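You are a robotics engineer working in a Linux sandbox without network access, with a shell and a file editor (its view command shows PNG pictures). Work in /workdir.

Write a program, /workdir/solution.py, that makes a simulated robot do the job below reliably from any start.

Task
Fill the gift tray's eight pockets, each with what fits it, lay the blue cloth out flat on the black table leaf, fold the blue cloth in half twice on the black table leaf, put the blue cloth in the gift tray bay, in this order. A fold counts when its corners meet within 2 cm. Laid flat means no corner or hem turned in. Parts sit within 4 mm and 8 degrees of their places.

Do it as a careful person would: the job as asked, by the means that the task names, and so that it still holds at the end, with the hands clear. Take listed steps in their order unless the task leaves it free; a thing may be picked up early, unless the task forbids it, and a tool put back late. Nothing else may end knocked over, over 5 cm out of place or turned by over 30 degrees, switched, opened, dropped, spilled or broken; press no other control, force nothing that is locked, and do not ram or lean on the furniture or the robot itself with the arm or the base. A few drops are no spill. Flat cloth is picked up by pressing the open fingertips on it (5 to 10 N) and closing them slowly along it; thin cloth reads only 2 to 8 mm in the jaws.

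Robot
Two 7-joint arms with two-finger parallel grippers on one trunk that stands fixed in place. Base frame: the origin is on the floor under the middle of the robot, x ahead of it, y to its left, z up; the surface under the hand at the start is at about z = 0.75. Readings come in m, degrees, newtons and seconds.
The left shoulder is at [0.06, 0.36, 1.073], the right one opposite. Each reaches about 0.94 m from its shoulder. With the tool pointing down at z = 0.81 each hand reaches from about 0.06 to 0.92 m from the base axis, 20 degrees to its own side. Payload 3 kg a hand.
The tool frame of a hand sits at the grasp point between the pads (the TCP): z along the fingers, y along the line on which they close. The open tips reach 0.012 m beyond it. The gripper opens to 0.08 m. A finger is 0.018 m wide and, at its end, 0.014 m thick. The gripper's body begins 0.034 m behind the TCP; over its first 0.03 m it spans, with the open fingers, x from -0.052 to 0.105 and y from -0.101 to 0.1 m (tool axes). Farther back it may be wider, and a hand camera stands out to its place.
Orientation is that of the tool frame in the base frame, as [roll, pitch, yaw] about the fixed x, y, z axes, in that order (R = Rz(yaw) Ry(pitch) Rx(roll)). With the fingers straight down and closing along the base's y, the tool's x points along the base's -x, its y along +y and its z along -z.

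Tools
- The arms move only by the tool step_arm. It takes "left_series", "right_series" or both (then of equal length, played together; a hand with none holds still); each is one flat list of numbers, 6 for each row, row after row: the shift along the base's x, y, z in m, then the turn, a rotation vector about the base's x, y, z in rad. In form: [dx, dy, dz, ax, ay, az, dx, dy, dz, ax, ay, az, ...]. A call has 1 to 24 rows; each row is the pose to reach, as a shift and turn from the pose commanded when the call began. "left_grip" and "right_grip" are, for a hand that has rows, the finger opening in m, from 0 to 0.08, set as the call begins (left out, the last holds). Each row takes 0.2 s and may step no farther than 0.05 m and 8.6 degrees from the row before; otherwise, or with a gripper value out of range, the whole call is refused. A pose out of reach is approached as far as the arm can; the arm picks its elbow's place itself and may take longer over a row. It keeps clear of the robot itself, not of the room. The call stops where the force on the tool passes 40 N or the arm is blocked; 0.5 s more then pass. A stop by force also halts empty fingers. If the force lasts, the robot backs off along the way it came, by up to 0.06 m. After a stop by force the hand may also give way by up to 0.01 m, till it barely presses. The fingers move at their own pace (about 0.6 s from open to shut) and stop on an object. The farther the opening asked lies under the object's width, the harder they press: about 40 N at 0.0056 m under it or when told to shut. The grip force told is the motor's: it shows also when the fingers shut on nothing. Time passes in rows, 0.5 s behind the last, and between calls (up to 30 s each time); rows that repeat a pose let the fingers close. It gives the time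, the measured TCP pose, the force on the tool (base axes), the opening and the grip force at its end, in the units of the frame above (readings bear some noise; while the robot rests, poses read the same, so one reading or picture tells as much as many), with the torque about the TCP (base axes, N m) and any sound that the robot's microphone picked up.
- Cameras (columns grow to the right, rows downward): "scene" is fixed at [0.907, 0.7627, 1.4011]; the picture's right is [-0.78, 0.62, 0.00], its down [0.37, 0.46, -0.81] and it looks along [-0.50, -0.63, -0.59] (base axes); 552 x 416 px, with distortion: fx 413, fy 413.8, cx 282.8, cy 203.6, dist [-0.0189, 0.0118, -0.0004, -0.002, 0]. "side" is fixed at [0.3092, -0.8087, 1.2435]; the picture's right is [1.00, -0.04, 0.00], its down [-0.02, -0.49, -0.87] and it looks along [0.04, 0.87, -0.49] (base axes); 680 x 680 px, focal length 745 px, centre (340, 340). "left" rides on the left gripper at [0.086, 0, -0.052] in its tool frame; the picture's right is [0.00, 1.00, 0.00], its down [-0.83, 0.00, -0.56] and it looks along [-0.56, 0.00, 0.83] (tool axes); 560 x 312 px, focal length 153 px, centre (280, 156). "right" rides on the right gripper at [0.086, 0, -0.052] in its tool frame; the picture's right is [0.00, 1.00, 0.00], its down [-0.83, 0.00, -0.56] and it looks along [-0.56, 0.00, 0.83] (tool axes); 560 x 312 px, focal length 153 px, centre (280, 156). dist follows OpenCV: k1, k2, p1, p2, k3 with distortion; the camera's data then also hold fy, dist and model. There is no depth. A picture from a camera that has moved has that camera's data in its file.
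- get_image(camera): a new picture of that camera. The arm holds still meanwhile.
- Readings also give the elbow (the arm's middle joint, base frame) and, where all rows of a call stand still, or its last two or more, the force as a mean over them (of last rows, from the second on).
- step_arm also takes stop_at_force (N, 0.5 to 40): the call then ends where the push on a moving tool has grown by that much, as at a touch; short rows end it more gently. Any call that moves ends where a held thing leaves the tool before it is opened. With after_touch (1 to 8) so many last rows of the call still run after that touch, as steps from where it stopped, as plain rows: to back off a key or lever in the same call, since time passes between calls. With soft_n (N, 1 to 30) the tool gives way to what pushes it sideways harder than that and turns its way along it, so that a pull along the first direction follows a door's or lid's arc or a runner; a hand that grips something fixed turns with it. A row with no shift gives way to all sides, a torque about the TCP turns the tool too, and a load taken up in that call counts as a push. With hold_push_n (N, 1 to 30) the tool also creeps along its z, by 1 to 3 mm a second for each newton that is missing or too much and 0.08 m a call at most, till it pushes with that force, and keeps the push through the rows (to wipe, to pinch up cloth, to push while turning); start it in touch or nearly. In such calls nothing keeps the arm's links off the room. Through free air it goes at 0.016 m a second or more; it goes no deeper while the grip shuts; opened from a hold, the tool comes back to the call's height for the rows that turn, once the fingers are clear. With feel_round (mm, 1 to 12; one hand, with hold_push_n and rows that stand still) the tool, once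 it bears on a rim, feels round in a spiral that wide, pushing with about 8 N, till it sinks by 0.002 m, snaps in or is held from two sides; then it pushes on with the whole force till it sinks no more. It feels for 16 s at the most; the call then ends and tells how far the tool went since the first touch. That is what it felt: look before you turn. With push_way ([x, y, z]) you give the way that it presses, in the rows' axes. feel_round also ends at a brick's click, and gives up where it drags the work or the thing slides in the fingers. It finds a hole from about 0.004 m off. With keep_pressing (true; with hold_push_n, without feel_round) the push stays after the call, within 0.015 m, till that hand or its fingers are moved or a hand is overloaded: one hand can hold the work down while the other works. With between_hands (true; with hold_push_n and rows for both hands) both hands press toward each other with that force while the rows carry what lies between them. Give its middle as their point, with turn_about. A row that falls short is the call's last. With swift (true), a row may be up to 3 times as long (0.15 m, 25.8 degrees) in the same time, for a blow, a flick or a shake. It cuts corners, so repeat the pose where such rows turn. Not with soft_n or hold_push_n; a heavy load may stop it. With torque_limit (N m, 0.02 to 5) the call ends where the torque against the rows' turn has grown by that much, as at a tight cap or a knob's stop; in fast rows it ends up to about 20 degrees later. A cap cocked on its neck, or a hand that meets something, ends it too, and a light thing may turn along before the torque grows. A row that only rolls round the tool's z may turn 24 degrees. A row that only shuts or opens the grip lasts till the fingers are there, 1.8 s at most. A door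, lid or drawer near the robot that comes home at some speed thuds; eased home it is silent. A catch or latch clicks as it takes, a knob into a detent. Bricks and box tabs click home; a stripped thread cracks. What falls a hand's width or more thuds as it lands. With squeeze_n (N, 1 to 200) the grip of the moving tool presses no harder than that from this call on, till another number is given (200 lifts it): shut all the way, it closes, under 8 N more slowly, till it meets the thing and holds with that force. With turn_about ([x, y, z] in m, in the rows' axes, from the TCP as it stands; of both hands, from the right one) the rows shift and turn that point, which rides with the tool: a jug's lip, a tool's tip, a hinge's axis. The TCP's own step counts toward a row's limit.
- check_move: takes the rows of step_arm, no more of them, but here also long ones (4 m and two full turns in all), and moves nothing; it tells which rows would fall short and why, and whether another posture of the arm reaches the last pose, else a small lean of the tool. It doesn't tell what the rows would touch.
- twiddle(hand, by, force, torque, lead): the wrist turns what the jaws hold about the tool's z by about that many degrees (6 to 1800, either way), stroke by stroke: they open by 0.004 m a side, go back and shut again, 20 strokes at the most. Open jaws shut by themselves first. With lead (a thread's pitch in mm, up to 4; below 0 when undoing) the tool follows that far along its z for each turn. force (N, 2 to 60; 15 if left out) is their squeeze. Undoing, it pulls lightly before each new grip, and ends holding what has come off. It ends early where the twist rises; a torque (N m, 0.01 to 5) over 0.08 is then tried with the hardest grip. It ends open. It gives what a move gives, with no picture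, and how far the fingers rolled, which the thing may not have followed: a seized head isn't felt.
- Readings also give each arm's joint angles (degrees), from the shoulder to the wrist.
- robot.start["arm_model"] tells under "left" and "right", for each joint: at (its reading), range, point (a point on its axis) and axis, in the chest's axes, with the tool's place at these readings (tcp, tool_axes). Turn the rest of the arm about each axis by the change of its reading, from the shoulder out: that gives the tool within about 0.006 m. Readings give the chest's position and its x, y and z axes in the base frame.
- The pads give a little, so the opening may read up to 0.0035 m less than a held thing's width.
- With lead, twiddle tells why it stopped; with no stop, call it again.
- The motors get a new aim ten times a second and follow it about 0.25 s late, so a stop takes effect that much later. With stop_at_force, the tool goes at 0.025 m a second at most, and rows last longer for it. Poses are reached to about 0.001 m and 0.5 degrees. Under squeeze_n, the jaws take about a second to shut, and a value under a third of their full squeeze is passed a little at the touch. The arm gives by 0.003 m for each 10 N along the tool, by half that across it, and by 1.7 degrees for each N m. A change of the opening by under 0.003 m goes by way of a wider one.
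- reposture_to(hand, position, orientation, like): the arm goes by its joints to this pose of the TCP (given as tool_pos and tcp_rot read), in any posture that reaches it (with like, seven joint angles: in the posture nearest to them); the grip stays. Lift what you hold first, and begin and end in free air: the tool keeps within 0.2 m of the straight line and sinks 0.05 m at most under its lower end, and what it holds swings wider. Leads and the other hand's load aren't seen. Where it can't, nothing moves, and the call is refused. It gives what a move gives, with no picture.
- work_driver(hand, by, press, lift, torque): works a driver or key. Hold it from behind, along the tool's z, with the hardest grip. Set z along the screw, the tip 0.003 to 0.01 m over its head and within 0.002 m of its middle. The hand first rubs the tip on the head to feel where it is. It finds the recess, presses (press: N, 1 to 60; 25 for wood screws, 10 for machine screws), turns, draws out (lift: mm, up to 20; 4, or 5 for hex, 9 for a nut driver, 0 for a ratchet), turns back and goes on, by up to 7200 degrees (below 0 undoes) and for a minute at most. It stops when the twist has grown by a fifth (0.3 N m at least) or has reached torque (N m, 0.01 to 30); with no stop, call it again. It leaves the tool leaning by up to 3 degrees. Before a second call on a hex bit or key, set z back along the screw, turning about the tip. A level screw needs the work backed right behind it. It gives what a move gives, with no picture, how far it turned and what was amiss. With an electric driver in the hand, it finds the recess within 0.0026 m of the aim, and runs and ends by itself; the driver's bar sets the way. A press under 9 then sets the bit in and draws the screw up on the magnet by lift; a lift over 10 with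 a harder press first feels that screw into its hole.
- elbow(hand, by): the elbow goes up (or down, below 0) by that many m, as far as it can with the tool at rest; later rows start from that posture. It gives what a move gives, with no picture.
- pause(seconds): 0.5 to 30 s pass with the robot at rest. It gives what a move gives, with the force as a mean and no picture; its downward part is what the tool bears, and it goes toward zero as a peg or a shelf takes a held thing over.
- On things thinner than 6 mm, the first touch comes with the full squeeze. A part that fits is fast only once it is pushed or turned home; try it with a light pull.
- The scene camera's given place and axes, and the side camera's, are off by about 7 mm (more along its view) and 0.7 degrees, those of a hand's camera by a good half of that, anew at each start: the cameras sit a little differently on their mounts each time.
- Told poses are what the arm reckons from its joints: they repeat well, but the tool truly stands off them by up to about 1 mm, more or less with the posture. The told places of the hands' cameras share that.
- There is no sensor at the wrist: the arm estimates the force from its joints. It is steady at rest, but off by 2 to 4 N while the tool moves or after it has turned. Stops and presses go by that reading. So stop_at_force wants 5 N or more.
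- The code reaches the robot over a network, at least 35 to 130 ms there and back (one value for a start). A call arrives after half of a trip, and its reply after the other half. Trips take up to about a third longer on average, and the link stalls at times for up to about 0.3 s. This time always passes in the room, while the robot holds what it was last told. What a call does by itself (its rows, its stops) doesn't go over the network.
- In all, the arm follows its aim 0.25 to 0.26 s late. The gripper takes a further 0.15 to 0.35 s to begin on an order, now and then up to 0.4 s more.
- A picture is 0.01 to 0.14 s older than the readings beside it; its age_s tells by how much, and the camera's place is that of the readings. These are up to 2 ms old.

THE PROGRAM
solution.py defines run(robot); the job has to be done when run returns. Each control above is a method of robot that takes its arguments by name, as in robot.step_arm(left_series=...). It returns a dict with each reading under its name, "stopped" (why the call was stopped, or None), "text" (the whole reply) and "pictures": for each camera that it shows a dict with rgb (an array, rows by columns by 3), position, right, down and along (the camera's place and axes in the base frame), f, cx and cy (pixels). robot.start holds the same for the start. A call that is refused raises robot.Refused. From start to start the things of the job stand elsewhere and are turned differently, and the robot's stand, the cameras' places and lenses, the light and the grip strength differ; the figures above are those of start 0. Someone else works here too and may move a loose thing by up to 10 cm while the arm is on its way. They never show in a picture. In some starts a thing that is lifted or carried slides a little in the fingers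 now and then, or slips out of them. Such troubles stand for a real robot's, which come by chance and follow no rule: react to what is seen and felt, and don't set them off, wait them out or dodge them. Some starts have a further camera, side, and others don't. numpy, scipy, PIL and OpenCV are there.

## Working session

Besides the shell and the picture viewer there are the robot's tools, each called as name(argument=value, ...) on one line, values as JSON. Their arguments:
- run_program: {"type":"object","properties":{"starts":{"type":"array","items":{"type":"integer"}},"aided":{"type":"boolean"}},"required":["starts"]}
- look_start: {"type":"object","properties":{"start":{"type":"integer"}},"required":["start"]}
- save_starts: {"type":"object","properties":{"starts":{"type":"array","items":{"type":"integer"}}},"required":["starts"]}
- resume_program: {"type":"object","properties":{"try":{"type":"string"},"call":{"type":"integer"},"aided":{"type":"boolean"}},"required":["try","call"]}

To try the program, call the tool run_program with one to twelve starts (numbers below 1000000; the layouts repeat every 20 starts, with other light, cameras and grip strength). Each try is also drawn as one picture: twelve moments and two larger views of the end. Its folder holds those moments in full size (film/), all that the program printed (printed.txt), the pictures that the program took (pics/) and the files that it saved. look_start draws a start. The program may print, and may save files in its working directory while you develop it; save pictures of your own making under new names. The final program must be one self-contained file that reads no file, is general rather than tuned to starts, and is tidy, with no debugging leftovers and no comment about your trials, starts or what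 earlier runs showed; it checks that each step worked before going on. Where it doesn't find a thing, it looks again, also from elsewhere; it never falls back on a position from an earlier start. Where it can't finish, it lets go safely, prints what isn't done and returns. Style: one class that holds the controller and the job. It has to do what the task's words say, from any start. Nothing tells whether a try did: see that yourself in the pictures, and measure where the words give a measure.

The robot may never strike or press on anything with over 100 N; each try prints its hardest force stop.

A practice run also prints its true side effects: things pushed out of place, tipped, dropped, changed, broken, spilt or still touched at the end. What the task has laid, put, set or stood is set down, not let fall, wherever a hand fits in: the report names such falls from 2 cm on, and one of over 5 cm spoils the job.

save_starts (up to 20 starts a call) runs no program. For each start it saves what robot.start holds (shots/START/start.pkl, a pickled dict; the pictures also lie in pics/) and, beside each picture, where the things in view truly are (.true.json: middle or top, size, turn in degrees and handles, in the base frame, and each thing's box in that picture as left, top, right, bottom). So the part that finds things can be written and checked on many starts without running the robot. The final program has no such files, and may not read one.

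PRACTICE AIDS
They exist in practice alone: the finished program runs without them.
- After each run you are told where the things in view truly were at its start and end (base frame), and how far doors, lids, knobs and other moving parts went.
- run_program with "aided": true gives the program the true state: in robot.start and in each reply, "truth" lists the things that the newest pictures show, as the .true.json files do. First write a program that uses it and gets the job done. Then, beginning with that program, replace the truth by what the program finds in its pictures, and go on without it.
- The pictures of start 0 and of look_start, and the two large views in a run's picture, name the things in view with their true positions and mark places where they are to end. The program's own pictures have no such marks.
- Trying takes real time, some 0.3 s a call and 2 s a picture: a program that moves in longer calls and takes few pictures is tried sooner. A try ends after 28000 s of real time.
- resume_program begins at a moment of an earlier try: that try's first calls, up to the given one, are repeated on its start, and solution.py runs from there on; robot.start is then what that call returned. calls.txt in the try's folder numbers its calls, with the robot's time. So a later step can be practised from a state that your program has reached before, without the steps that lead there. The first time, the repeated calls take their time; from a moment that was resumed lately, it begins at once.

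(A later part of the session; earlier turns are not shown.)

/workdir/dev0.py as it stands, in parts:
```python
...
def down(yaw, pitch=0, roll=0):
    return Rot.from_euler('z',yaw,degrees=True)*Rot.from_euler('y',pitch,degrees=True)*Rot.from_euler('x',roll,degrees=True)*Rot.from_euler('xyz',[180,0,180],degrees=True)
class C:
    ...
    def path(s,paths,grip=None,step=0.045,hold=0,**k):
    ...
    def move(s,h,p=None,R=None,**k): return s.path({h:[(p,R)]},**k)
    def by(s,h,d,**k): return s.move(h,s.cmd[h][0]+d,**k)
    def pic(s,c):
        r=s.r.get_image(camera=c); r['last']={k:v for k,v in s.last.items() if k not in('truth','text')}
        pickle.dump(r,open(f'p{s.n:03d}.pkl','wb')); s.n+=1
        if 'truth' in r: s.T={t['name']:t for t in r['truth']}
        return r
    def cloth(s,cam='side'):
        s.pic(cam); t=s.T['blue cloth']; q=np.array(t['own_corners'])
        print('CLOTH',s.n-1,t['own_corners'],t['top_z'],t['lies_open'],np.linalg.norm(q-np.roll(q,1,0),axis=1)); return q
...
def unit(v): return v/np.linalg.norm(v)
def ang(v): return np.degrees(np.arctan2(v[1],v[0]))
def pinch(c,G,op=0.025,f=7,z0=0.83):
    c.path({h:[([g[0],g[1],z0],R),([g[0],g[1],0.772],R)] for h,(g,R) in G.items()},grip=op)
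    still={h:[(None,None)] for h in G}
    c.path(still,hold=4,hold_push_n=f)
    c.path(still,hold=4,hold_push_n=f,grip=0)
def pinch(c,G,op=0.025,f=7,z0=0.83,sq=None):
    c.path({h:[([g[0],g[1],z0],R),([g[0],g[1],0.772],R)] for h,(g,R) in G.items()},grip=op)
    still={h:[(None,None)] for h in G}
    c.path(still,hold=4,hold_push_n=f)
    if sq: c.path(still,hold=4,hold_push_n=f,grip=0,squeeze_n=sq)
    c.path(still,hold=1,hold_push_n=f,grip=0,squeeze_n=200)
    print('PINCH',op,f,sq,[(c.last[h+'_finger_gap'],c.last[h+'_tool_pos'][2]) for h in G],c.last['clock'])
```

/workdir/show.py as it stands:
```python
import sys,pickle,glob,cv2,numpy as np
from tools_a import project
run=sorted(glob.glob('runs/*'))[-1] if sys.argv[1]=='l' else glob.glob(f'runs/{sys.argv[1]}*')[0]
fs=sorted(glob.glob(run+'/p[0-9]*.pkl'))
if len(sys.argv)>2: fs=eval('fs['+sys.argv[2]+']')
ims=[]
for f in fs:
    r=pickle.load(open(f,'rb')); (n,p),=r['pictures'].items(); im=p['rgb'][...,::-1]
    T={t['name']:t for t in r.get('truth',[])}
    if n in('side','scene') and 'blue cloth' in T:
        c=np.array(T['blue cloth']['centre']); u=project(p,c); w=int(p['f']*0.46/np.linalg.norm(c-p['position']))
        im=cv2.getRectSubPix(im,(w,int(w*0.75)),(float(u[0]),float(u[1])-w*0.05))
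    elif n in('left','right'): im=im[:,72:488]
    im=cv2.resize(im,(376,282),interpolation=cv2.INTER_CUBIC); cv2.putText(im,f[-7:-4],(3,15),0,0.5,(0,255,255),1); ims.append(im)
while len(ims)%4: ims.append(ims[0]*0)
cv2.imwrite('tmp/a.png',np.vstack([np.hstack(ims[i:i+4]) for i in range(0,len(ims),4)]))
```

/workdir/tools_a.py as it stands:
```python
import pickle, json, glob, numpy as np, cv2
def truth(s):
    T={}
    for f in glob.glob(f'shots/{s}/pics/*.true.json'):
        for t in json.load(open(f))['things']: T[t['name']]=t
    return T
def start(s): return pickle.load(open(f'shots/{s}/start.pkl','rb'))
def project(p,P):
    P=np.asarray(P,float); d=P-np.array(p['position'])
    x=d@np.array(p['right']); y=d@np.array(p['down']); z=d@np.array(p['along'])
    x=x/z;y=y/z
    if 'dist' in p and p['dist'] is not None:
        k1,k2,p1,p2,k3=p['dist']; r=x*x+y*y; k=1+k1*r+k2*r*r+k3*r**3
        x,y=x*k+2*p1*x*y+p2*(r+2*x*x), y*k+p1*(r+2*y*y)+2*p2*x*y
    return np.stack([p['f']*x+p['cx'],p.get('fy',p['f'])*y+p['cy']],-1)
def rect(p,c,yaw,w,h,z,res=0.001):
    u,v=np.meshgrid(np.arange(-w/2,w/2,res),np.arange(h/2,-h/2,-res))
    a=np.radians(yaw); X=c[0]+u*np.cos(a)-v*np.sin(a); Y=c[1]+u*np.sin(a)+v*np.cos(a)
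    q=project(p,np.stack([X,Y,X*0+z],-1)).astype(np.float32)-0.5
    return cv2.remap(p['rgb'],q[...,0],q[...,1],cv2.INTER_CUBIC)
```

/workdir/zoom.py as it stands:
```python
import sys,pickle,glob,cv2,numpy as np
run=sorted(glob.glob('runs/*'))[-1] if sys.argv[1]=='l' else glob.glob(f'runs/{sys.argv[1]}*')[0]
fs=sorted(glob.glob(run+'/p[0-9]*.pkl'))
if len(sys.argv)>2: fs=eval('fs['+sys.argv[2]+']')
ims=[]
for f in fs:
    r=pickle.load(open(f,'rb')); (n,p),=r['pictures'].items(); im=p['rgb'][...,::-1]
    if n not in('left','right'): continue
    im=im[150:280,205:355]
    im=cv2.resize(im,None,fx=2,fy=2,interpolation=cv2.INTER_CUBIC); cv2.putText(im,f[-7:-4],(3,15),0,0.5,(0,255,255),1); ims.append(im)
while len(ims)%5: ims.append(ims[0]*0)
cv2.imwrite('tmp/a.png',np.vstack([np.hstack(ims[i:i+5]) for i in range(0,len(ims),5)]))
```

View /workdir/tmp/a.png

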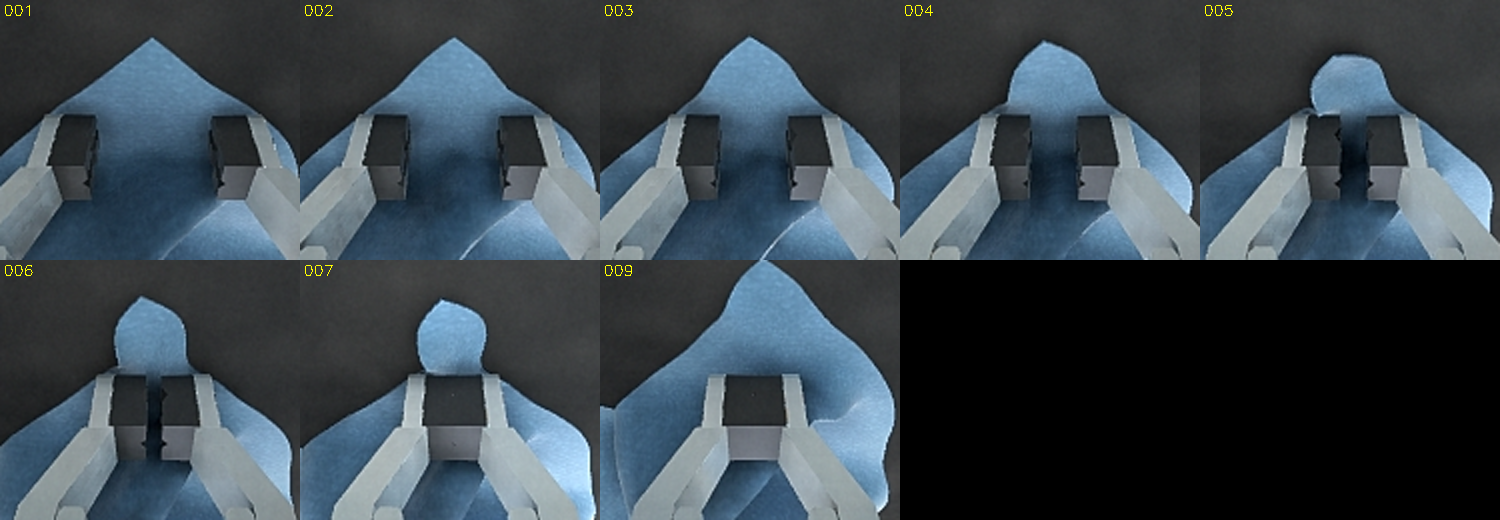

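```bash
cd /workdir; cat > solution.py <<'E'
import sys; sys.path.insert(0,'/workdir')
from dev0 import *
def run(robot):
    c=C(robot); c.v=False
    q=c.cloth()
    c.path({'left':[([q[3][0],q[3][1],0.9],down(-90))]},grip=0.035)
    for d,yaw,op in (((-0.022,-0.016),-85,0.03),((-0.012,-0.02),-85,0.035),((-0.015,-0.017),-40,0.045),((-0.022,-0.025),-130,0.06),((-0.03,-0.016),-85,0.04)):
        gl=q[3]+[*d,0]
        pinch(c,{'left':(gl,down(yaw))},op=op,z0=0.80); c.pic('left')
        c.by('left',[0,0,0.02],step=0.01); c.pic('left'); print(c.last['left_finger_gap']); c.cloth()
        c.move('left',[gl[0],gl[1],0.766]); c.move('left',grip=op,hold=1); c.by('left',[0,0,0.04]); q=c.cloth('left')
E
```

```text
(no output)
```

run_program(starts=[12], aided=true)

```text
start 12: the program ran to its end; ended at 73 s after 57 calls; force stops 0; side effects: none; picture: runs/007_start12/film.png
truly, at the start (base frame, m): gift tray middle [0.501, -0.36, 0.758], turned 4.0 degrees; cleaner bottle middle [0.574, 0.398, 0.763], turned -68.0 degrees; mini driver middle [0.422, 0.249, 0.758], turned 171.0 degrees; lens brush middle [0.559, 0.121, 0.759], turned 51.0 degrees; gel pot middle [0.525, 0.209, 0.761], turned -134.0 degrees; pad pot middle [0.589, 0.215, 0.76], turned 103.0 degrees; screw vial middle [0.674, 0.18, 0.763], turned -15.0 degrees; hook box middle [0.663, 0.254, 0.759], turned 111.0 degrees; wax cube middle [0.402, 0.418, 0.761], turned 31.0 degrees; blue cloth middle [0.502, -0.055, 0.764], its own corners [[0.474, 0.041, 0.751], [0.483, -0.073, 0.752], [0.484, -0.156, 0.751], [0.592, 0.008, 0.751]], 34% lying open; black table leaf top [0.518, 0.0, 0.75], turned -90.0 degrees; gift tray bay top [0.497, -0.301, 0.753], turned 4.0 degrees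; left temple arm middle [0.75, -0.159, 0.779], turned to -0.0 degrees (shut 85.0, open 0.0); corner tab middle [0.754, 0.212, 0.805], turned to 0.0 degrees (shut 0.0, open 90.0); lid ear middle [0.762, 0.256, 0.804], turned to 0.0 degrees (shut 0.0, open 90.0); box near end wall middle [0.746, 0.166, 0.806], turned to 3.0 degrees (shut 0.0, open 90.0)
truly, at the end (base frame, m): gift tray middle [0.501, -0.36, 0.758], turned 4.0 degrees; cleaner bottle middle [0.574, 0.398, 0.763], turned -68.0 degrees; mini driver middle [0.422, 0.249, 0.758], turned 171.0 degrees; lens brush middle [0.559, 0.121, 0.759], turned 51.0 degrees; gel pot middle [0.525, 0.209, 0.761], turned -134.0 degrees; pad pot middle [0.589, 0.215, 0.76], turned 103.0 degrees; screw vial middle [0.674, 0.18, 0.763], turned -15.0 degrees; hook box middle [0.663, 0.254, 0.759], turned 111.0 degrees; wax cube middle [0.402, 0.418, 0.761], turned 31.0 degrees; blue cloth middle [0.512, -0.05, 0.763], its own corners [[0.469, 0.046, 0.751], [0.483, -0.073, 0.752], [0.502, -0.162, 0.751], [0.589, 0.023, 0.751]], 38% lying open; black table leaf top [0.518, 0.0, 0.75], turned -90.0 degrees; gift tray bay top [0.497, -0.301, 0.753], turned 4.0 degrees; corner tab middle [0.741, 0.116, 0.804], turned to 0.0 degrees (shut 0.0, open 90.0); corner tab middle [0.741, 0.119, 0.807], turned to 5.0 degrees (shut 0.0, open 90.0); box near end wall middle [0.746, 0.166, 0.806], turned to 3.0 degrees (shut 0.0, open 90.0); left temple arm middle [0.75, -0.159, 0.779], turned to -0.0 degrees (shut 85.0, open 0.0)
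truly, parts that move: left temple arm turns from 85 (shut) to 0 (open) degrees: -0 at the start, -0 to -0 on the way, -0 at the end; corner tab turns from 0 (shut) to 90 (open) degrees: 0 at the start, 0 to 0 on the way, 0 at the end; lid ear turns from 0 (shut) to 90 (open) degrees: 0 at the start, 0 to 0 on the way, 0 at the end; box near end wall turns from 0 (shut) to 90 (open) degrees: 3 at the start, 3 to 3 on the way, 3 at the end; corner tab turns from 0 (shut) to 90 (open) degrees: 5 at the start, 5 to 5 on the way, 5 at the end; corner tab turns from 0 (shut) to 90 (open) degrees: 0 at the start, 0 to 0 on the way, 0 at the end
CLOTH 0 [[0.474, 0.041, 0.751], [0.483, -0.073, 0.752], [0.484, -0.156, 0.751], [0.592, 0.008, 0.751]] 0.802 0.34 [0.1225 0.1144 0.083  0.1964]
PINCH 0.03 7 None [(0.0022, 0.7637)] 12.1
0.0022
CLOTH 3 [[0.474, 0.041, 0.751], [0.483, -0.073, 0.752], [0.483, -0.155, 0.751], [0.574, 0.007, 0.756]] 0.8 0.34 [0.1057 0.1144 0.082  0.1859]
CLOTH 4 [[0.474, 0.041, 0.751], [0.483, -0.073, 0.752], [0.482, -0.155, 0.751], [0.595, 0.01, 0.751]] 0.8 0.36 [0.1249 0.1144 0.082  0.2   ]
PINCH 0.035 7 None [(0.0064, 0.7639)] 25.7
0.0021
CLOTH 7 [[0.472, 0.045, 0.751], [0.483, -0.073, 0.752], [0.488, -0.158, 0.758], [0.582, 0.005, 0.775]] 0.799 0.35 [0.1195 0.1185 0.0854 0.1889]
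CLOTH 8 [[0.472, 0.045, 0.751], [0.483, -0.073, 0.752], [0.488, -0.158, 0.758], [0.592, 0.009, 0.761]] 0.799 0.37 [0.1257 0.1185 0.0854 0.1968]
PINCH 0.045 7 None [(0.0022, 0.7638)] 37.5
0.0022
CLOTH 11 [[0.467, 0.047, 0.751], [0.483, -0.073, 0.752], [0.504, -0.162, 0.758], [0.571, -0.003, 0.768]] 0.795 0.37 [0.1166 0.1211 0.0916 0.1728]
CLOTH 12 [[0.468, 0.047, 0.751], [0.483, -0.073, 0.752], [0.498, -0.162, 0.751], [0.579, 0.007, 0.751]] 0.795 0.38 [0.118  0.1209 0.0903 0.1874]
PINCH 0.06 7 None [(0.0027, 0.7636)] 53.3
0.0027
CLOTH 15 [[0.47, 0.046, 0.751], [0.483, -0.073, 0.752], [0.507, -0.162, 0.751], [0.573, 0.013, 0.777]] 0.803 0.31 [0.1112 0.1197 0.0922 0.1888]
CLOTH 16 [[0.469, 0.047, 0.751], [0.483, -0.073, 0.752], [0.504, -0.162, 0.751], [0.577, 0.021, 0.754]] 0.797 0.35 [0.1111 0.1208 0.0914 0.197 ]
PINCH 0.04 7 None [(0.0022, 0.764)] 67.9
0.0022
CLOTH 19 [[0.469, 0.046, 0.751], [0.483, -0.073, 0.752], [0.502, -0.163, 0.751], [0.563, 0.02, 0.751]] 0.798 0.35 [0.0975 0.1198 0.092  0.1929]
CLOTH 20 [[0.469, 0.046, 0.751], [0.483, -0.073, 0.752], [0.502, -0.162, 0.751], [0.589, 0.023, 0.751]] 0.796 0.38 [0.1222 0.1198 0.091  0.2044]
```

```bash
cd /workdir; python3 zoom.py l
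```

```text
(no output)
```

View /workdir/tmp/a.png

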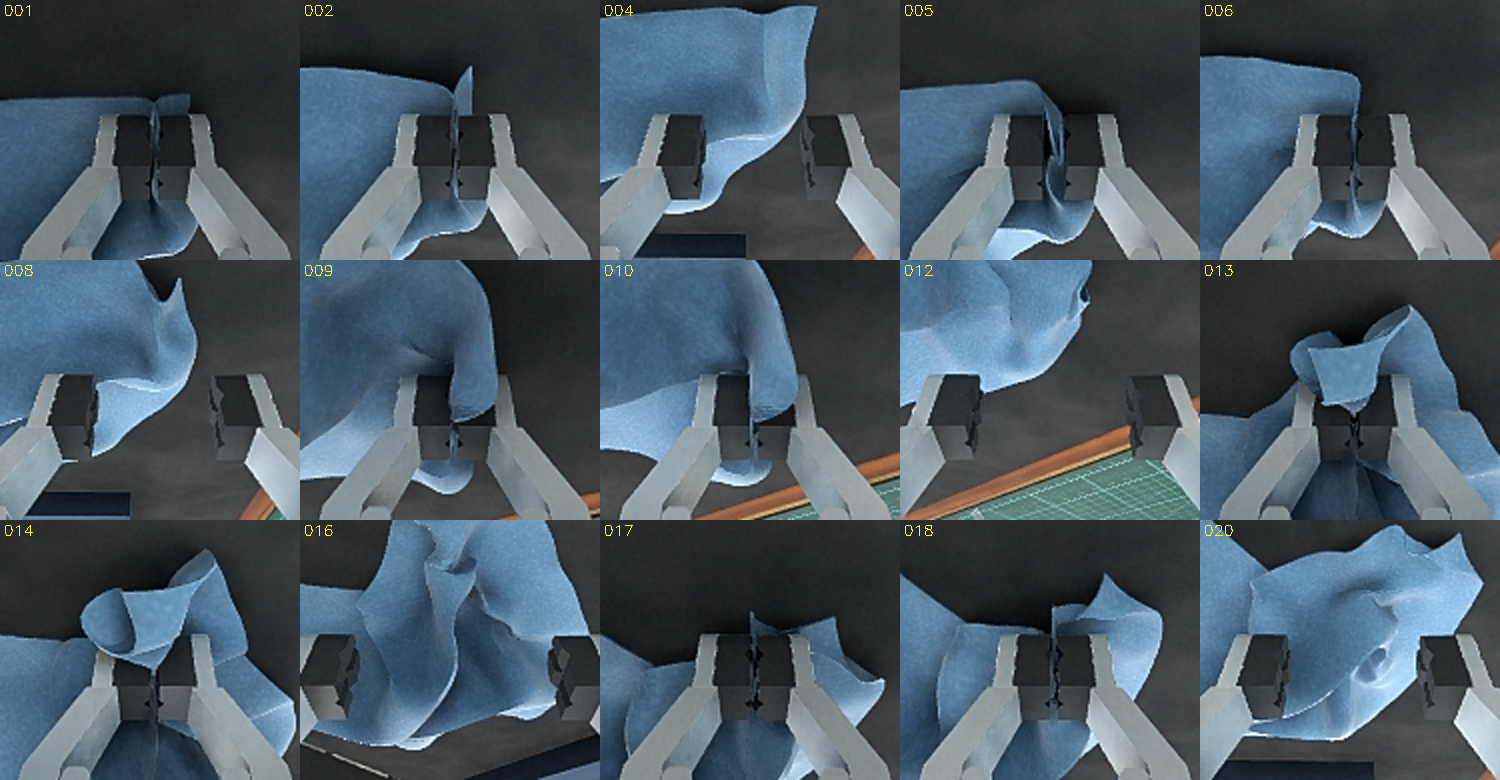

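```bash
cd /workdir; cat >> dev0.py <<'E'
def pinch(c,G,op=0.03,f=7,z0=0.83,shut=0.001):
    c.path({h:[([g[0],g[1],z0],R),([g[0],g[1],0.769],R)] for h,(g,R) in G.items()},grip=op)
    still={h:[(None,None)] for h in G}
    c.path(still,hold=3,hold_push_n=f)
    c.path(still,hold=1,hold_push_n=f,grip=shut)
    print('PINCH',op,f,shut,[(c.last[h+'_finger_gap'],c.last[h+'_finger_force'],c.last[h+'_tool_pos'][2]) for h in G],c.last['clock'])
def gaps(c): print('GAPS',[(c.last[h+'_finger_gap'],c.last[h+'_finger_force'],c.last[h+'_force']) for h in('right','left')],c.last['stopped'])
E
cat > solution.py <<'E'
import sys; sys.path.insert(0,'/workdir')
from dev0 import *
def run(robot):
    c=C(robot); c.v=False
    q=c.cloth(); m=np.array(c.T['blue cloth']['centre'])
    gr=q[2]+[0.016,0.02,0]
    pinch(c,{'right':(gr,down(-5))}); c.pic('right')
    c.path({'right':[(c.cmd['right'][0]+[0,0,0.02],None),(c.cmd['right'][0]+[0,-0.01,0.04],down(60))]}); gaps(c)
    q=c.cloth(); gl=q[3]+[-0.022,-0.016,0]
    c.path({'left':[([gl[0],gl[1]+0.1,0.9],down(-85))]})
    pinch(c,{'left':(gl,down(-85))}); c.pic('left')
    w=0.09
    c.path({'right':[(c.cmd['right'][0]+[0,0,0.06],None),([0.5,-w,1.03],down(90))],'left':[(c.cmd['left'][0]+[0,0,0.1],None),([0.5,w,1.03],down(-90))]},step=0.03); c.cloth(); gaps(c)
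    def both(L,**k): c.path({h:[([x,y0+s*w,z],None) for x,z in L] for h,s in(('right',-1),('left',1))},**k); gaps(c)
    y0=0
    for w in (0.094,0.098,0.102):
        both([(0.5,1.03)],hold=2); c.cloth('scene')
        if abs(c.last['left_force'][1]-c.last['right_force'][1])>9: break
    y0=-0.05; w-=0.004
    both([(0.66,1.01)],step=0.02); c.cloth()
    both([(0.62,0.96),(0.43,0.78)],step=0.02); c.cloth()
    both([(0.41,0.767)],step=0.01); c.cloth()
    both([(0.41,0.767)],grip=0.03,hold=2);c.pic('right')
    both([(0.41,0.85)]); c.cloth()
    c.move('left',[0.5,0.3,0.95],down(0))
    c.move('right',[0.6,y0,0.9],down(0,34),grip=0.08); c.pic('right')
E
```

```text
(no output)
```

run_program(starts=[12], aided=true)

```text
start 12: the program ran to its end; ended at 47 s after 33 calls; force stops 0; side effects: none; picture: runs/008_start12/film.png
truly, at the start (base frame, m): gift tray middle [0.501, -0.36, 0.758], turned 4.0 degrees; cleaner bottle middle [0.574, 0.398, 0.763], turned -68.0 degrees; mini driver middle [0.422, 0.249, 0.758], turned 171.0 degrees; lens brush middle [0.559, 0.121, 0.759], turned 51.0 degrees; gel pot middle [0.525, 0.209, 0.761], turned -134.0 degrees; pad pot middle [0.589, 0.215, 0.76], turned 103.0 degrees; screw vial middle [0.674, 0.18, 0.763], turned -15.0 degrees; hook box middle [0.663, 0.254, 0.759], turned 111.0 degrees; wax cube middle [0.402, 0.418, 0.761], turned 31.0 degrees; blue cloth middle [0.502, -0.055, 0.764], its own corners [[0.474, 0.041, 0.751], [0.483, -0.073, 0.752], [0.484, -0.156, 0.751], [0.592, 0.008, 0.751]], 34% lying open; black table leaf top [0.518, 0.0, 0.75], turned -90.0 degrees; gift tray bay top [0.497, -0.301, 0.753], turned 4.0 degrees; left temple arm middle [0.75, -0.159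, 0.779], turned to -0.0 degrees (shut 85.0, open 0.0); corner tab middle [0.754, 0.212, 0.805], turned to 0.0 degrees (shut 0.0, open 90.0); lid ear middle [0.762, 0.256, 0.804], turned to 0.0 degrees (shut 0.0, open 90.0); box near end wall middle [0.746, 0.166, 0.806], turned to 3.0 degrees (shut 0.0, open 90.0)
truly, at the end (base frame, m): gift tray middle [0.501, -0.36, 0.758], turned 4.0 degrees; cleaner bottle middle [0.574, 0.398, 0.763], turned -68.0 degrees; mini driver middle [0.422, 0.249, 0.758], turned 171.0 degrees; lens brush middle [0.559, 0.121, 0.759], turned 51.0 degrees; gel pot middle [0.525, 0.209, 0.761], turned -134.0 degrees; pad pot middle [0.589, 0.215, 0.76], turned 103.0 degrees; screw vial middle [0.674, 0.18, 0.763], turned -15.0 degrees; hook box middle [0.663, 0.254, 0.759], turned 111.0 degrees; wax cube middle [0.402, 0.418, 0.761], turned 31.0 degrees; blue cloth middle [0.506, -0.053, 0.752], its own corners [[0.617, 0.078, 0.751], [0.625, -0.166, 0.751], [0.41, -0.166, 0.766], [0.428, 0.063, 0.752]], 84% lying open; black table leaf top [0.518, 0.0, 0.75], turned -90.0 degrees; gift tray bay top [0.497, -0.301, 0.753], turned 4.0 degrees; left temple arm middle [0.75, -0.159, 0.779], turned to -0.0 degrees (shut 85.0, open 0.0); corner tab middle [0.741, 0.116, 0.804], turned to 0.0 degrees (shut 0.0, open 90.0); corner tab middle [0.741, 0.119, 0.807], turned to 5.0 degrees (shut 0.0, open 90.0); box near end wall middle [0.746, 0.166, 0.806], turned to 3.0 degrees (shut 0.0, open 90.0)
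truly, parts that move: left temple arm turns from 85 (shut) to 0 (open) degrees: -0 at the start, -0 to -0 on the way, -0 at the end; corner tab turns from 0 (shut) to 90 (open) degrees: 0 at the start, 0 to 0 on the way, 0 at the end; lid ear turns from 0 (shut) to 90 (open) degrees: 0 at the start, 0 to 0 on the way, 0 at the end; box near end wall turns from 0 (shut) to 90 (open) degrees: 3 at the start, 3 to 3 on the way, 3 at the end; corner tab turns from 0 (shut) to 90 (open) degrees: 5 at the start, 0 to 5 on the way, 5 at the end; corner tab turns from 0 (shut) to 90 (open) degrees: 0 at the start, 0 to 0 on the way, 0 at the end; box front wall turns from 0 (shut) to 90 (open) degrees: -0 at the start, -0 to -0 on the way, -0 at the end; box near end wall turns from 0 (shut) to 90 (open) degrees: 3 at the start, 3 to 3 on the way, 3 at the end
CLOTH 0 [[0.474, 0.041, 0.751], [0.483, -0.073, 0.752], [0.484, -0.156, 0.751], [0.592, 0.008, 0.751]] 0.802 0.34 [0.1225 0.1144 0.083  0.1964]
PINCH 0.03 7 0.001 [(0.0015, 42.4, 0.7636)] 6.0
GAPS [(0.0014, 42.4, [-0.9, 2.7, 0.7]), (0.0799, 0.0, [0.4, 2.0, 1.7])] None
CLOTH 2 [[0.475, 0.042, 0.751], [0.482, -0.073, 0.752], [0.492, -0.161, 0.788], [0.592, 0.008, 0.751]] 0.798 0.36 [0.1218 0.1152 0.0956 0.1998]
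PINCH 0.03 7 0.001 [(0.0022, 7.6, 0.7635)] 20.6
CLOTH 4 [[0.515, 0.12, 0.806], [0.482, -0.111, 0.803], [0.502, -0.107, 1.016], [0.503, 0.104, 1.001]] 1.025 0.17 [0.196  0.2334 0.214  0.2115]
GAPS [(0.0014, 42.2, [-2.1, 3.2, 0.4]), (0.0022, 8.1, [-0.2, -0.5, -0.2])] None
GAPS [(0.0014, 42.1, [-2.0, 3.2, -0.2]), (0.0022, 8.4, [-1.5, 0.6, -0.8])] None
CLOTH 5 [[0.506, 0.124, 0.81], [0.491, -0.108, 0.804], [0.499, -0.11, 1.018], [0.502, 0.108, 1.004]] 1.029 0.16 [0.1947 0.2326 0.2142 0.2185]
GAPS [(0.0014, 42.0, [-1.7, 3.0, -0.2]), (0.0022, 8.1, [-0.1, -0.9, 0.1])] None
CLOTH 6 [[0.508, 0.125, 0.809], [0.489, -0.108, 0.803], [0.499, -0.114, 1.017], [0.504, 0.112, 1.005]] 1.029 0.14 [0.1965 0.2339 0.2143 0.2264]
GAPS [(0.0014, 41.9, [-1.4, 2.6, -0.3]), (0.0022, 7.9, [0.0, -1.3, 0.6])] None
CLOTH 7 [[0.503, 0.126, 0.808], [0.488, -0.107, 0.804], [0.5, -0.118, 1.017], [0.509, 0.116, 1.008]] 1.029 0.11 [0.2003 0.2335 0.2136 0.2343]
GAPS [(0.0014, 41.4, [-2.1, 1.8, 0.3]), (0.0022, 7.9, [-2.0, 0.3, 1.2])] None
CLOTH 8 [[0.67, 0.075, 0.789], [0.66, -0.158, 0.782], [0.66, -0.164, 0.997], [0.664, 0.063, 0.985]] 1.009 0.15 [0.1965 0.2333 0.2151 0.2274]
GAPS [(0.0014, 42.0, [0.0, 3.8, 0.8]), (0.0022, 8.1, [0.5, 1.6, 0.9])] None
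CLOTH 9 [[0.628, 0.08, 0.751], [0.636, -0.164, 0.751], [0.429, -0.164, 0.767], [0.434, 0.062, 0.755]] 0.779 0.83 [0.1949 0.2441 0.2076 0.2264]
GAPS [(0.0014, 42.0, [0.1, 2.0, 1.9]), (0.0022, 7.5, [2.8, -1.2, 1.1])] None
CLOTH 10 [[0.617, 0.078, 0.751], [0.625, -0.166, 0.751], [0.411, -0.165, 0.755], [0.422, 0.063, 0.751]] 0.773 0.84 [0.1956 0.2441 0.214  0.2283]
GAPS [(0.0304, 0.1, [-0.8, 2.2, -0.1]), (0.0302, 0.1, [1.3, 0.1, -1.1])] None
GAPS [(0.0304, 0.0, [-0.6, 1.4, 0.1]), (0.0302, 0.1, [1.5, 1.4, -2.0])] None
CLOTH 12 [[0.617, 0.078, 0.751], [0.625, -0.166, 0.751], [0.41, -0.166, 0.766], [0.428, 0.063, 0.752]] 0.772 0.84 [0.1896 0.2441 0.2155 0.2301]
```

```bash
cd /workdir; python3 show.py l
```

```text
(no output)
```

View /workdir/tmp/a.png

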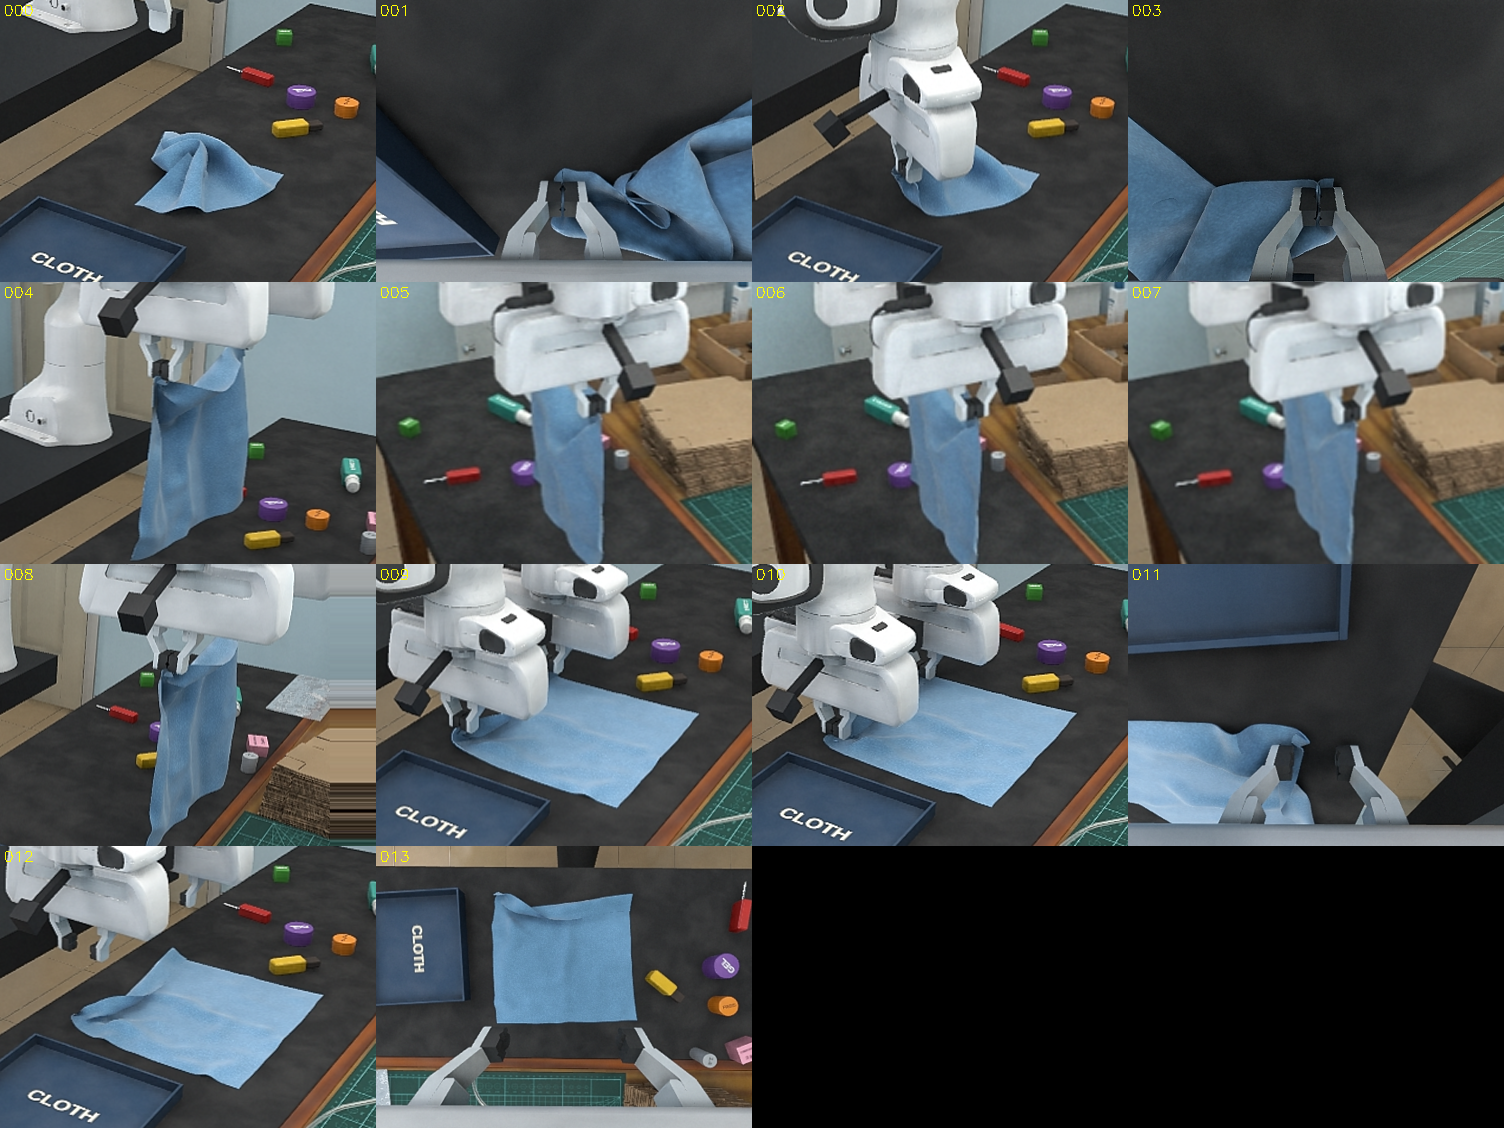

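```bash
cd /workdir; cat >> dev0.py <<'E'
Z=np.array([0,0,1.])
def edge_grip(a,b,m,along=0.013,inset=0.017):
    # a: right corner, b: left corner, m: middle of the cloth
    e=unit((b-a)*[1,1,0]); n=np.array([-e[1],e[0],0]); n*=np.sign(n@(m-a))
    return {'right':(a+e*along+n*inset,down(ang(e))),'left':(b-e*along+n*inset,down(ang(-e)))},e,n
def ready(c,G,z=0.88):
    c.path({h:[([g[0],g[1]+(0.06 if h=='left' else -0.06),z],R)] for h,(g,R) in G.items()})
def overview(c,m):
    c.path({'left':[(c.cmd['left'][0]*[1,1,0]+[0,0.1,0.9],None),([0.5,0.3,0.92],down(-45))],'right':[(c.cmd['right'][0]*[1,1,0]+[0,0,0.9],None),([m[0],m[1]+0.1,0.88],down(90,34))][:1]*2})
    c.move('right',[m[0]+0.1,m[1],0.88],down(0,34),grip=0.08); return c.cloth('right')
E
cat > solution.py <<'E'
import sys; sys.path.insert(0,'/workdir')
from dev0 import *
def run(robot):
    c=C(robot); c.v=False
    q=c.cloth(); m=q.mean(0)
    G,e,n=edge_grip(q[1],q[0],m); ready(c,G)
    pinch(c,G,op=0.022,z0=0.8); c.pic('right'); c.pic('left')
    w=np.linalg.norm(G['left'][0]-G['right'][0])/2; y0=-0.05
    def both(L,**k): c.path({h:[([x,y0+s*w,z],down(-90*s)) for x,z in L] for h,s in(('right',-1),('left',1))},**k); gaps(c)
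    both([(0.6,0.8),(0.48,1.02),(0.39,1.02)],step=0.03); c.cloth()
    both([(0.43,0.96),(0.60,0.785),(0.62,0.767)],step=0.02); c.cloth()
    both([(0.62,0.767)],grip=0.022,hold=1);c.pic('right')
    both([(0.62,0.85)]); q=c.cloth()
    overview(c,q.mean(0))
E
```

```text
(no output)
```

resume_program(try="008_start12", call=33, aided=true)

```text
start 12: the program ran to its end; ended at 72 s after 18 calls; force stops 0; side effects: none; picture: runs/009_start12/film.png
truly, at the start (base frame, m): gift tray middle [0.501, -0.36, 0.758], turned 4.0 degrees; cleaner bottle middle [0.574, 0.398, 0.763], turned -68.0 degrees; mini driver middle [0.422, 0.249, 0.758], turned 171.0 degrees; lens brush middle [0.559, 0.121, 0.759], turned 51.0 degrees; gel pot middle [0.525, 0.209, 0.761], turned -134.0 degrees; pad pot middle [0.589, 0.215, 0.76], turned 103.0 degrees; screw vial middle [0.674, 0.18, 0.763], turned -15.0 degrees; hook box middle [0.663, 0.254, 0.759], turned 111.0 degrees; wax cube middle [0.402, 0.418, 0.761], turned 31.0 degrees; blue cloth middle [0.502, -0.055, 0.764], its own corners [[0.474, 0.041, 0.751], [0.483, -0.073, 0.752], [0.484, -0.156, 0.751], [0.592, 0.008, 0.751]], 34% lying open; black table leaf top [0.518, 0.0, 0.75], turned -90.0 degrees; gift tray bay top [0.497, -0.301, 0.753], turned 4.0 degrees; left temple arm middle [0.75, -0.159, 0.779], turned to -0.0 degrees (shut 85.0, open 0.0); corner tab middle [0.754, 0.212, 0.805], turned to 0.0 degrees (shut 0.0, open 90.0); lid ear middle [0.762, 0.256, 0.804], turned to 0.0 degrees (shut 0.0, open 90.0); box near end wall middle [0.746, 0.166, 0.806], turned to 3.0 degrees (shut 0.0, open 90.0)
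truly, at the end (base frame, m): gift tray middle [0.501, -0.36, 0.758], turned 4.0 degrees; mini driver middle [0.422, 0.249, 0.758], turned 171.0 degrees; lens brush middle [0.559, 0.121, 0.759], turned 51.0 degrees; gel pot middle [0.525, 0.209, 0.761], turned -134.0 degrees; pad pot middle [0.589, 0.215, 0.76], turned 103.0 degrees; screw vial middle [0.674, 0.18, 0.763], turned -15.0 degrees; hook box middle [0.663, 0.254, 0.759], turned 111.0 degrees; blue cloth middle [0.512, -0.051, 0.752], its own corners [[0.624, 0.076, 0.751], [0.629, -0.165, 0.751], [0.45, -0.17, 0.755], [0.438, 0.069, 0.752]], 82% lying open; black table leaf top [0.518, 0.0, 0.75], turned -90.0 degrees; gift tray bay top [0.497, -0.301, 0.753], turned 4.0 degrees; left temple arm middle [0.75, -0.159, 0.779], turned to -0.0 degrees (shut 85.0, open 0.0); corner tab middle [0.741, 0.116, 0.804], turned to 0.0 degrees (shut 0.0, open 90.0); corner tab middle [0.741, 0.119, 0.807], turned to 5.0 degrees (shut 0.0, open 90.0); box near end wall middle [0.745, 0.164, 0.803], turned to 0.0 degrees (shut 0.0, open 90.0); box near end wall middle [0.746, 0.166, 0.806], turned to 3.0 degrees (shut 0.0, open 90.0); clear glasses middle [0.846, -0.154, 0.775], turned 136.0 degrees
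truly, parts that move: left temple arm turns from 85 (shut) to 0 (open) degrees: -0 at the start, -0 to -0 on the way, -0 at the end; corner tab turns from 0 (shut) to 90 (open) degrees: 0 at the start, 0 to 0 on the way, 0 at the end; lid ear turns from 0 (shut) to 90 (open) degrees: 0 at the start, 0 to 0 on the way, 0 at the end; box near end wall turns from 0 (shut) to 90 (open) degrees: 3 at the start, 0 to 3 on the way, 0 at the end; corner tab turns from 0 (shut) to 90 (open) degrees: 5 at the start, 0 to 5 on the way, 5 at the end; corner tab turns from 0 (shut) to 90 (open) degrees: 0 at the start, 0 to 0 on the way, 0 at the end; lid ear turns from 0 (shut) to 90 (open) degrees: 0 at the start, 0 to 0 on the way, 0 at the end; lid ear turns from 0 (shut) to 90 (open) degrees: 90 at the start, 90 to 90 on the way, 90 at the end
CLOTH 0 [[0.617, 0.078, 0.751], [0.625, -0.166, 0.751], [0.41, -0.166, 0.766], [0.428, 0.063, 0.752]] 0.772 0.84 [0.1896 0.2441 0.2155 0.2301]
PINCH 0.022 7 0.001 [(0.0, 32.7, 0.7637), (0.0, 33.1, 0.7638)] 55.9
GAPS [(0.0, 32.4, [-1.6, 0.7, -0.5]), (0.0, 32.6, [1.0, 2.2, 0.3])] None
CLOTH 3 [[0.624, 0.076, 0.751], [0.629, -0.165, 0.751], [0.45, -0.17, 0.755], [0.438, 0.069, 0.752]] 0.766 0.82 [0.1861 0.2411 0.1791 0.2393]
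GAPS [(0.0, 32.6, [-0.7, 3.8, 0.0]), (0.0, 31.9, [-0.7, 0.9, 1.8])] None
CLOTH 4 [[0.624, 0.076, 0.751], [0.629, -0.165, 0.751], [0.45, -0.17, 0.755], [0.438, 0.069, 0.752]] 0.766 0.82 [0.1861 0.2411 0.1791 0.2393]
GAPS [(0.022, 0.1, [-0.7, 3.0, 0.1]), (0.022, 0.1, [-0.3, 2.1, 0.8])] None
GAPS [(0.022, 0.1, [-0.1, 0.6, -0.7]), (0.022, 0.1, [0.0, 0.5, 0.7])] None
CLOTH 6 [[0.624, 0.076, 0.751], [0.629, -0.165, 0.751], [0.45, -0.17, 0.755], [0.438, 0.069, 0.752]] 0.766 0.82 [0.1861 0.2411 0.1791 0.2393]
CLOTH 7 [[0.624, 0.076, 0.751], [0.629, -0.165, 0.751], [0.45, -0.17, 0.755], [0.438, 0.069, 0.752]] 0.766 0.82 [0.1861 0.2411 0.1791 0.2393]
```

```bash
cd /workdir; python3 show.py l; tail -2 $(ls -d runs/* | tail -1)/calls.txt
```

```text
50 72.2 s step_arm
51 72.3 s get_image
```

View /workdir/tmp/a.png

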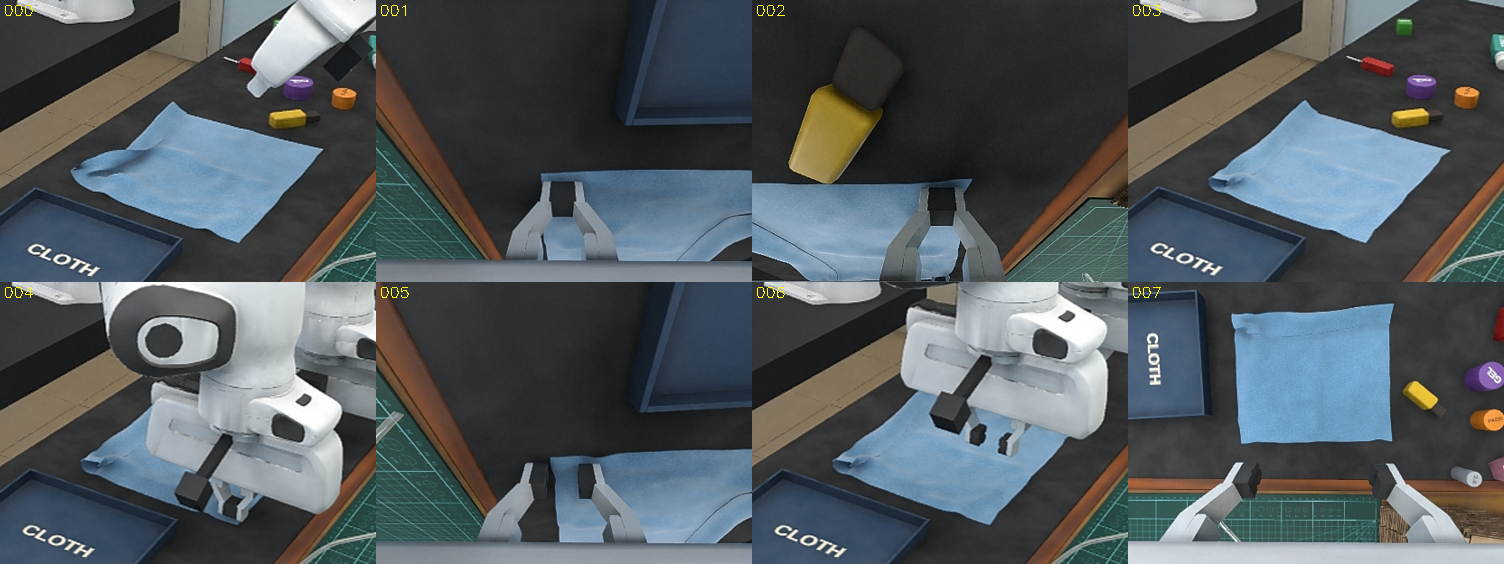

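```bash
cd /workdir; cat > solution.py <<'E'
import sys; sys.path.insert(0,'/workdir')
from dev0 import *
def run(robot):
    c=C(robot); c.v=False
    q=c.cloth(); m=q.mean(0)
    G,e,n=edge_grip(q[1],q[0],m); ready(c,G)
    for op,inset,along,f in ((0.03,0.022,0.013,7),(0.036,0.025,0.013,7),(0.044,0.029,0.013,7),(0.03,0.022,0.013,7),(0.03,0.022,0.013,3),(0.036,0.025,0.03,7),(0.044,0.029,0.04,7),(0.03,0.008,0.013,7)):
        G,e,n=edge_grip(q[1],q[0],m,along,inset)
        pinch(c,G,op=op,f=f,z0=0.785); c.pic('right'); c.pic('left')
        c.path({h:[(c.cmd[h][0]+Z*0.004,None)] for h in G})
        c.path({h:[(None,None)] for h in G},grip=op)
        c.path({h:[(c.cmd[h][0]+Z*0.02,None)] for h in G}); c.pic('right'); q=c.cloth('left')
E
sed -i 's/%5/%8/; s/i+5/i+8/; s/len(ims),5/len(ims),8/; s/fx=2,fy=2/fx=1.3,fy=1.3/' zoom.py
```

```text
(no output)
```

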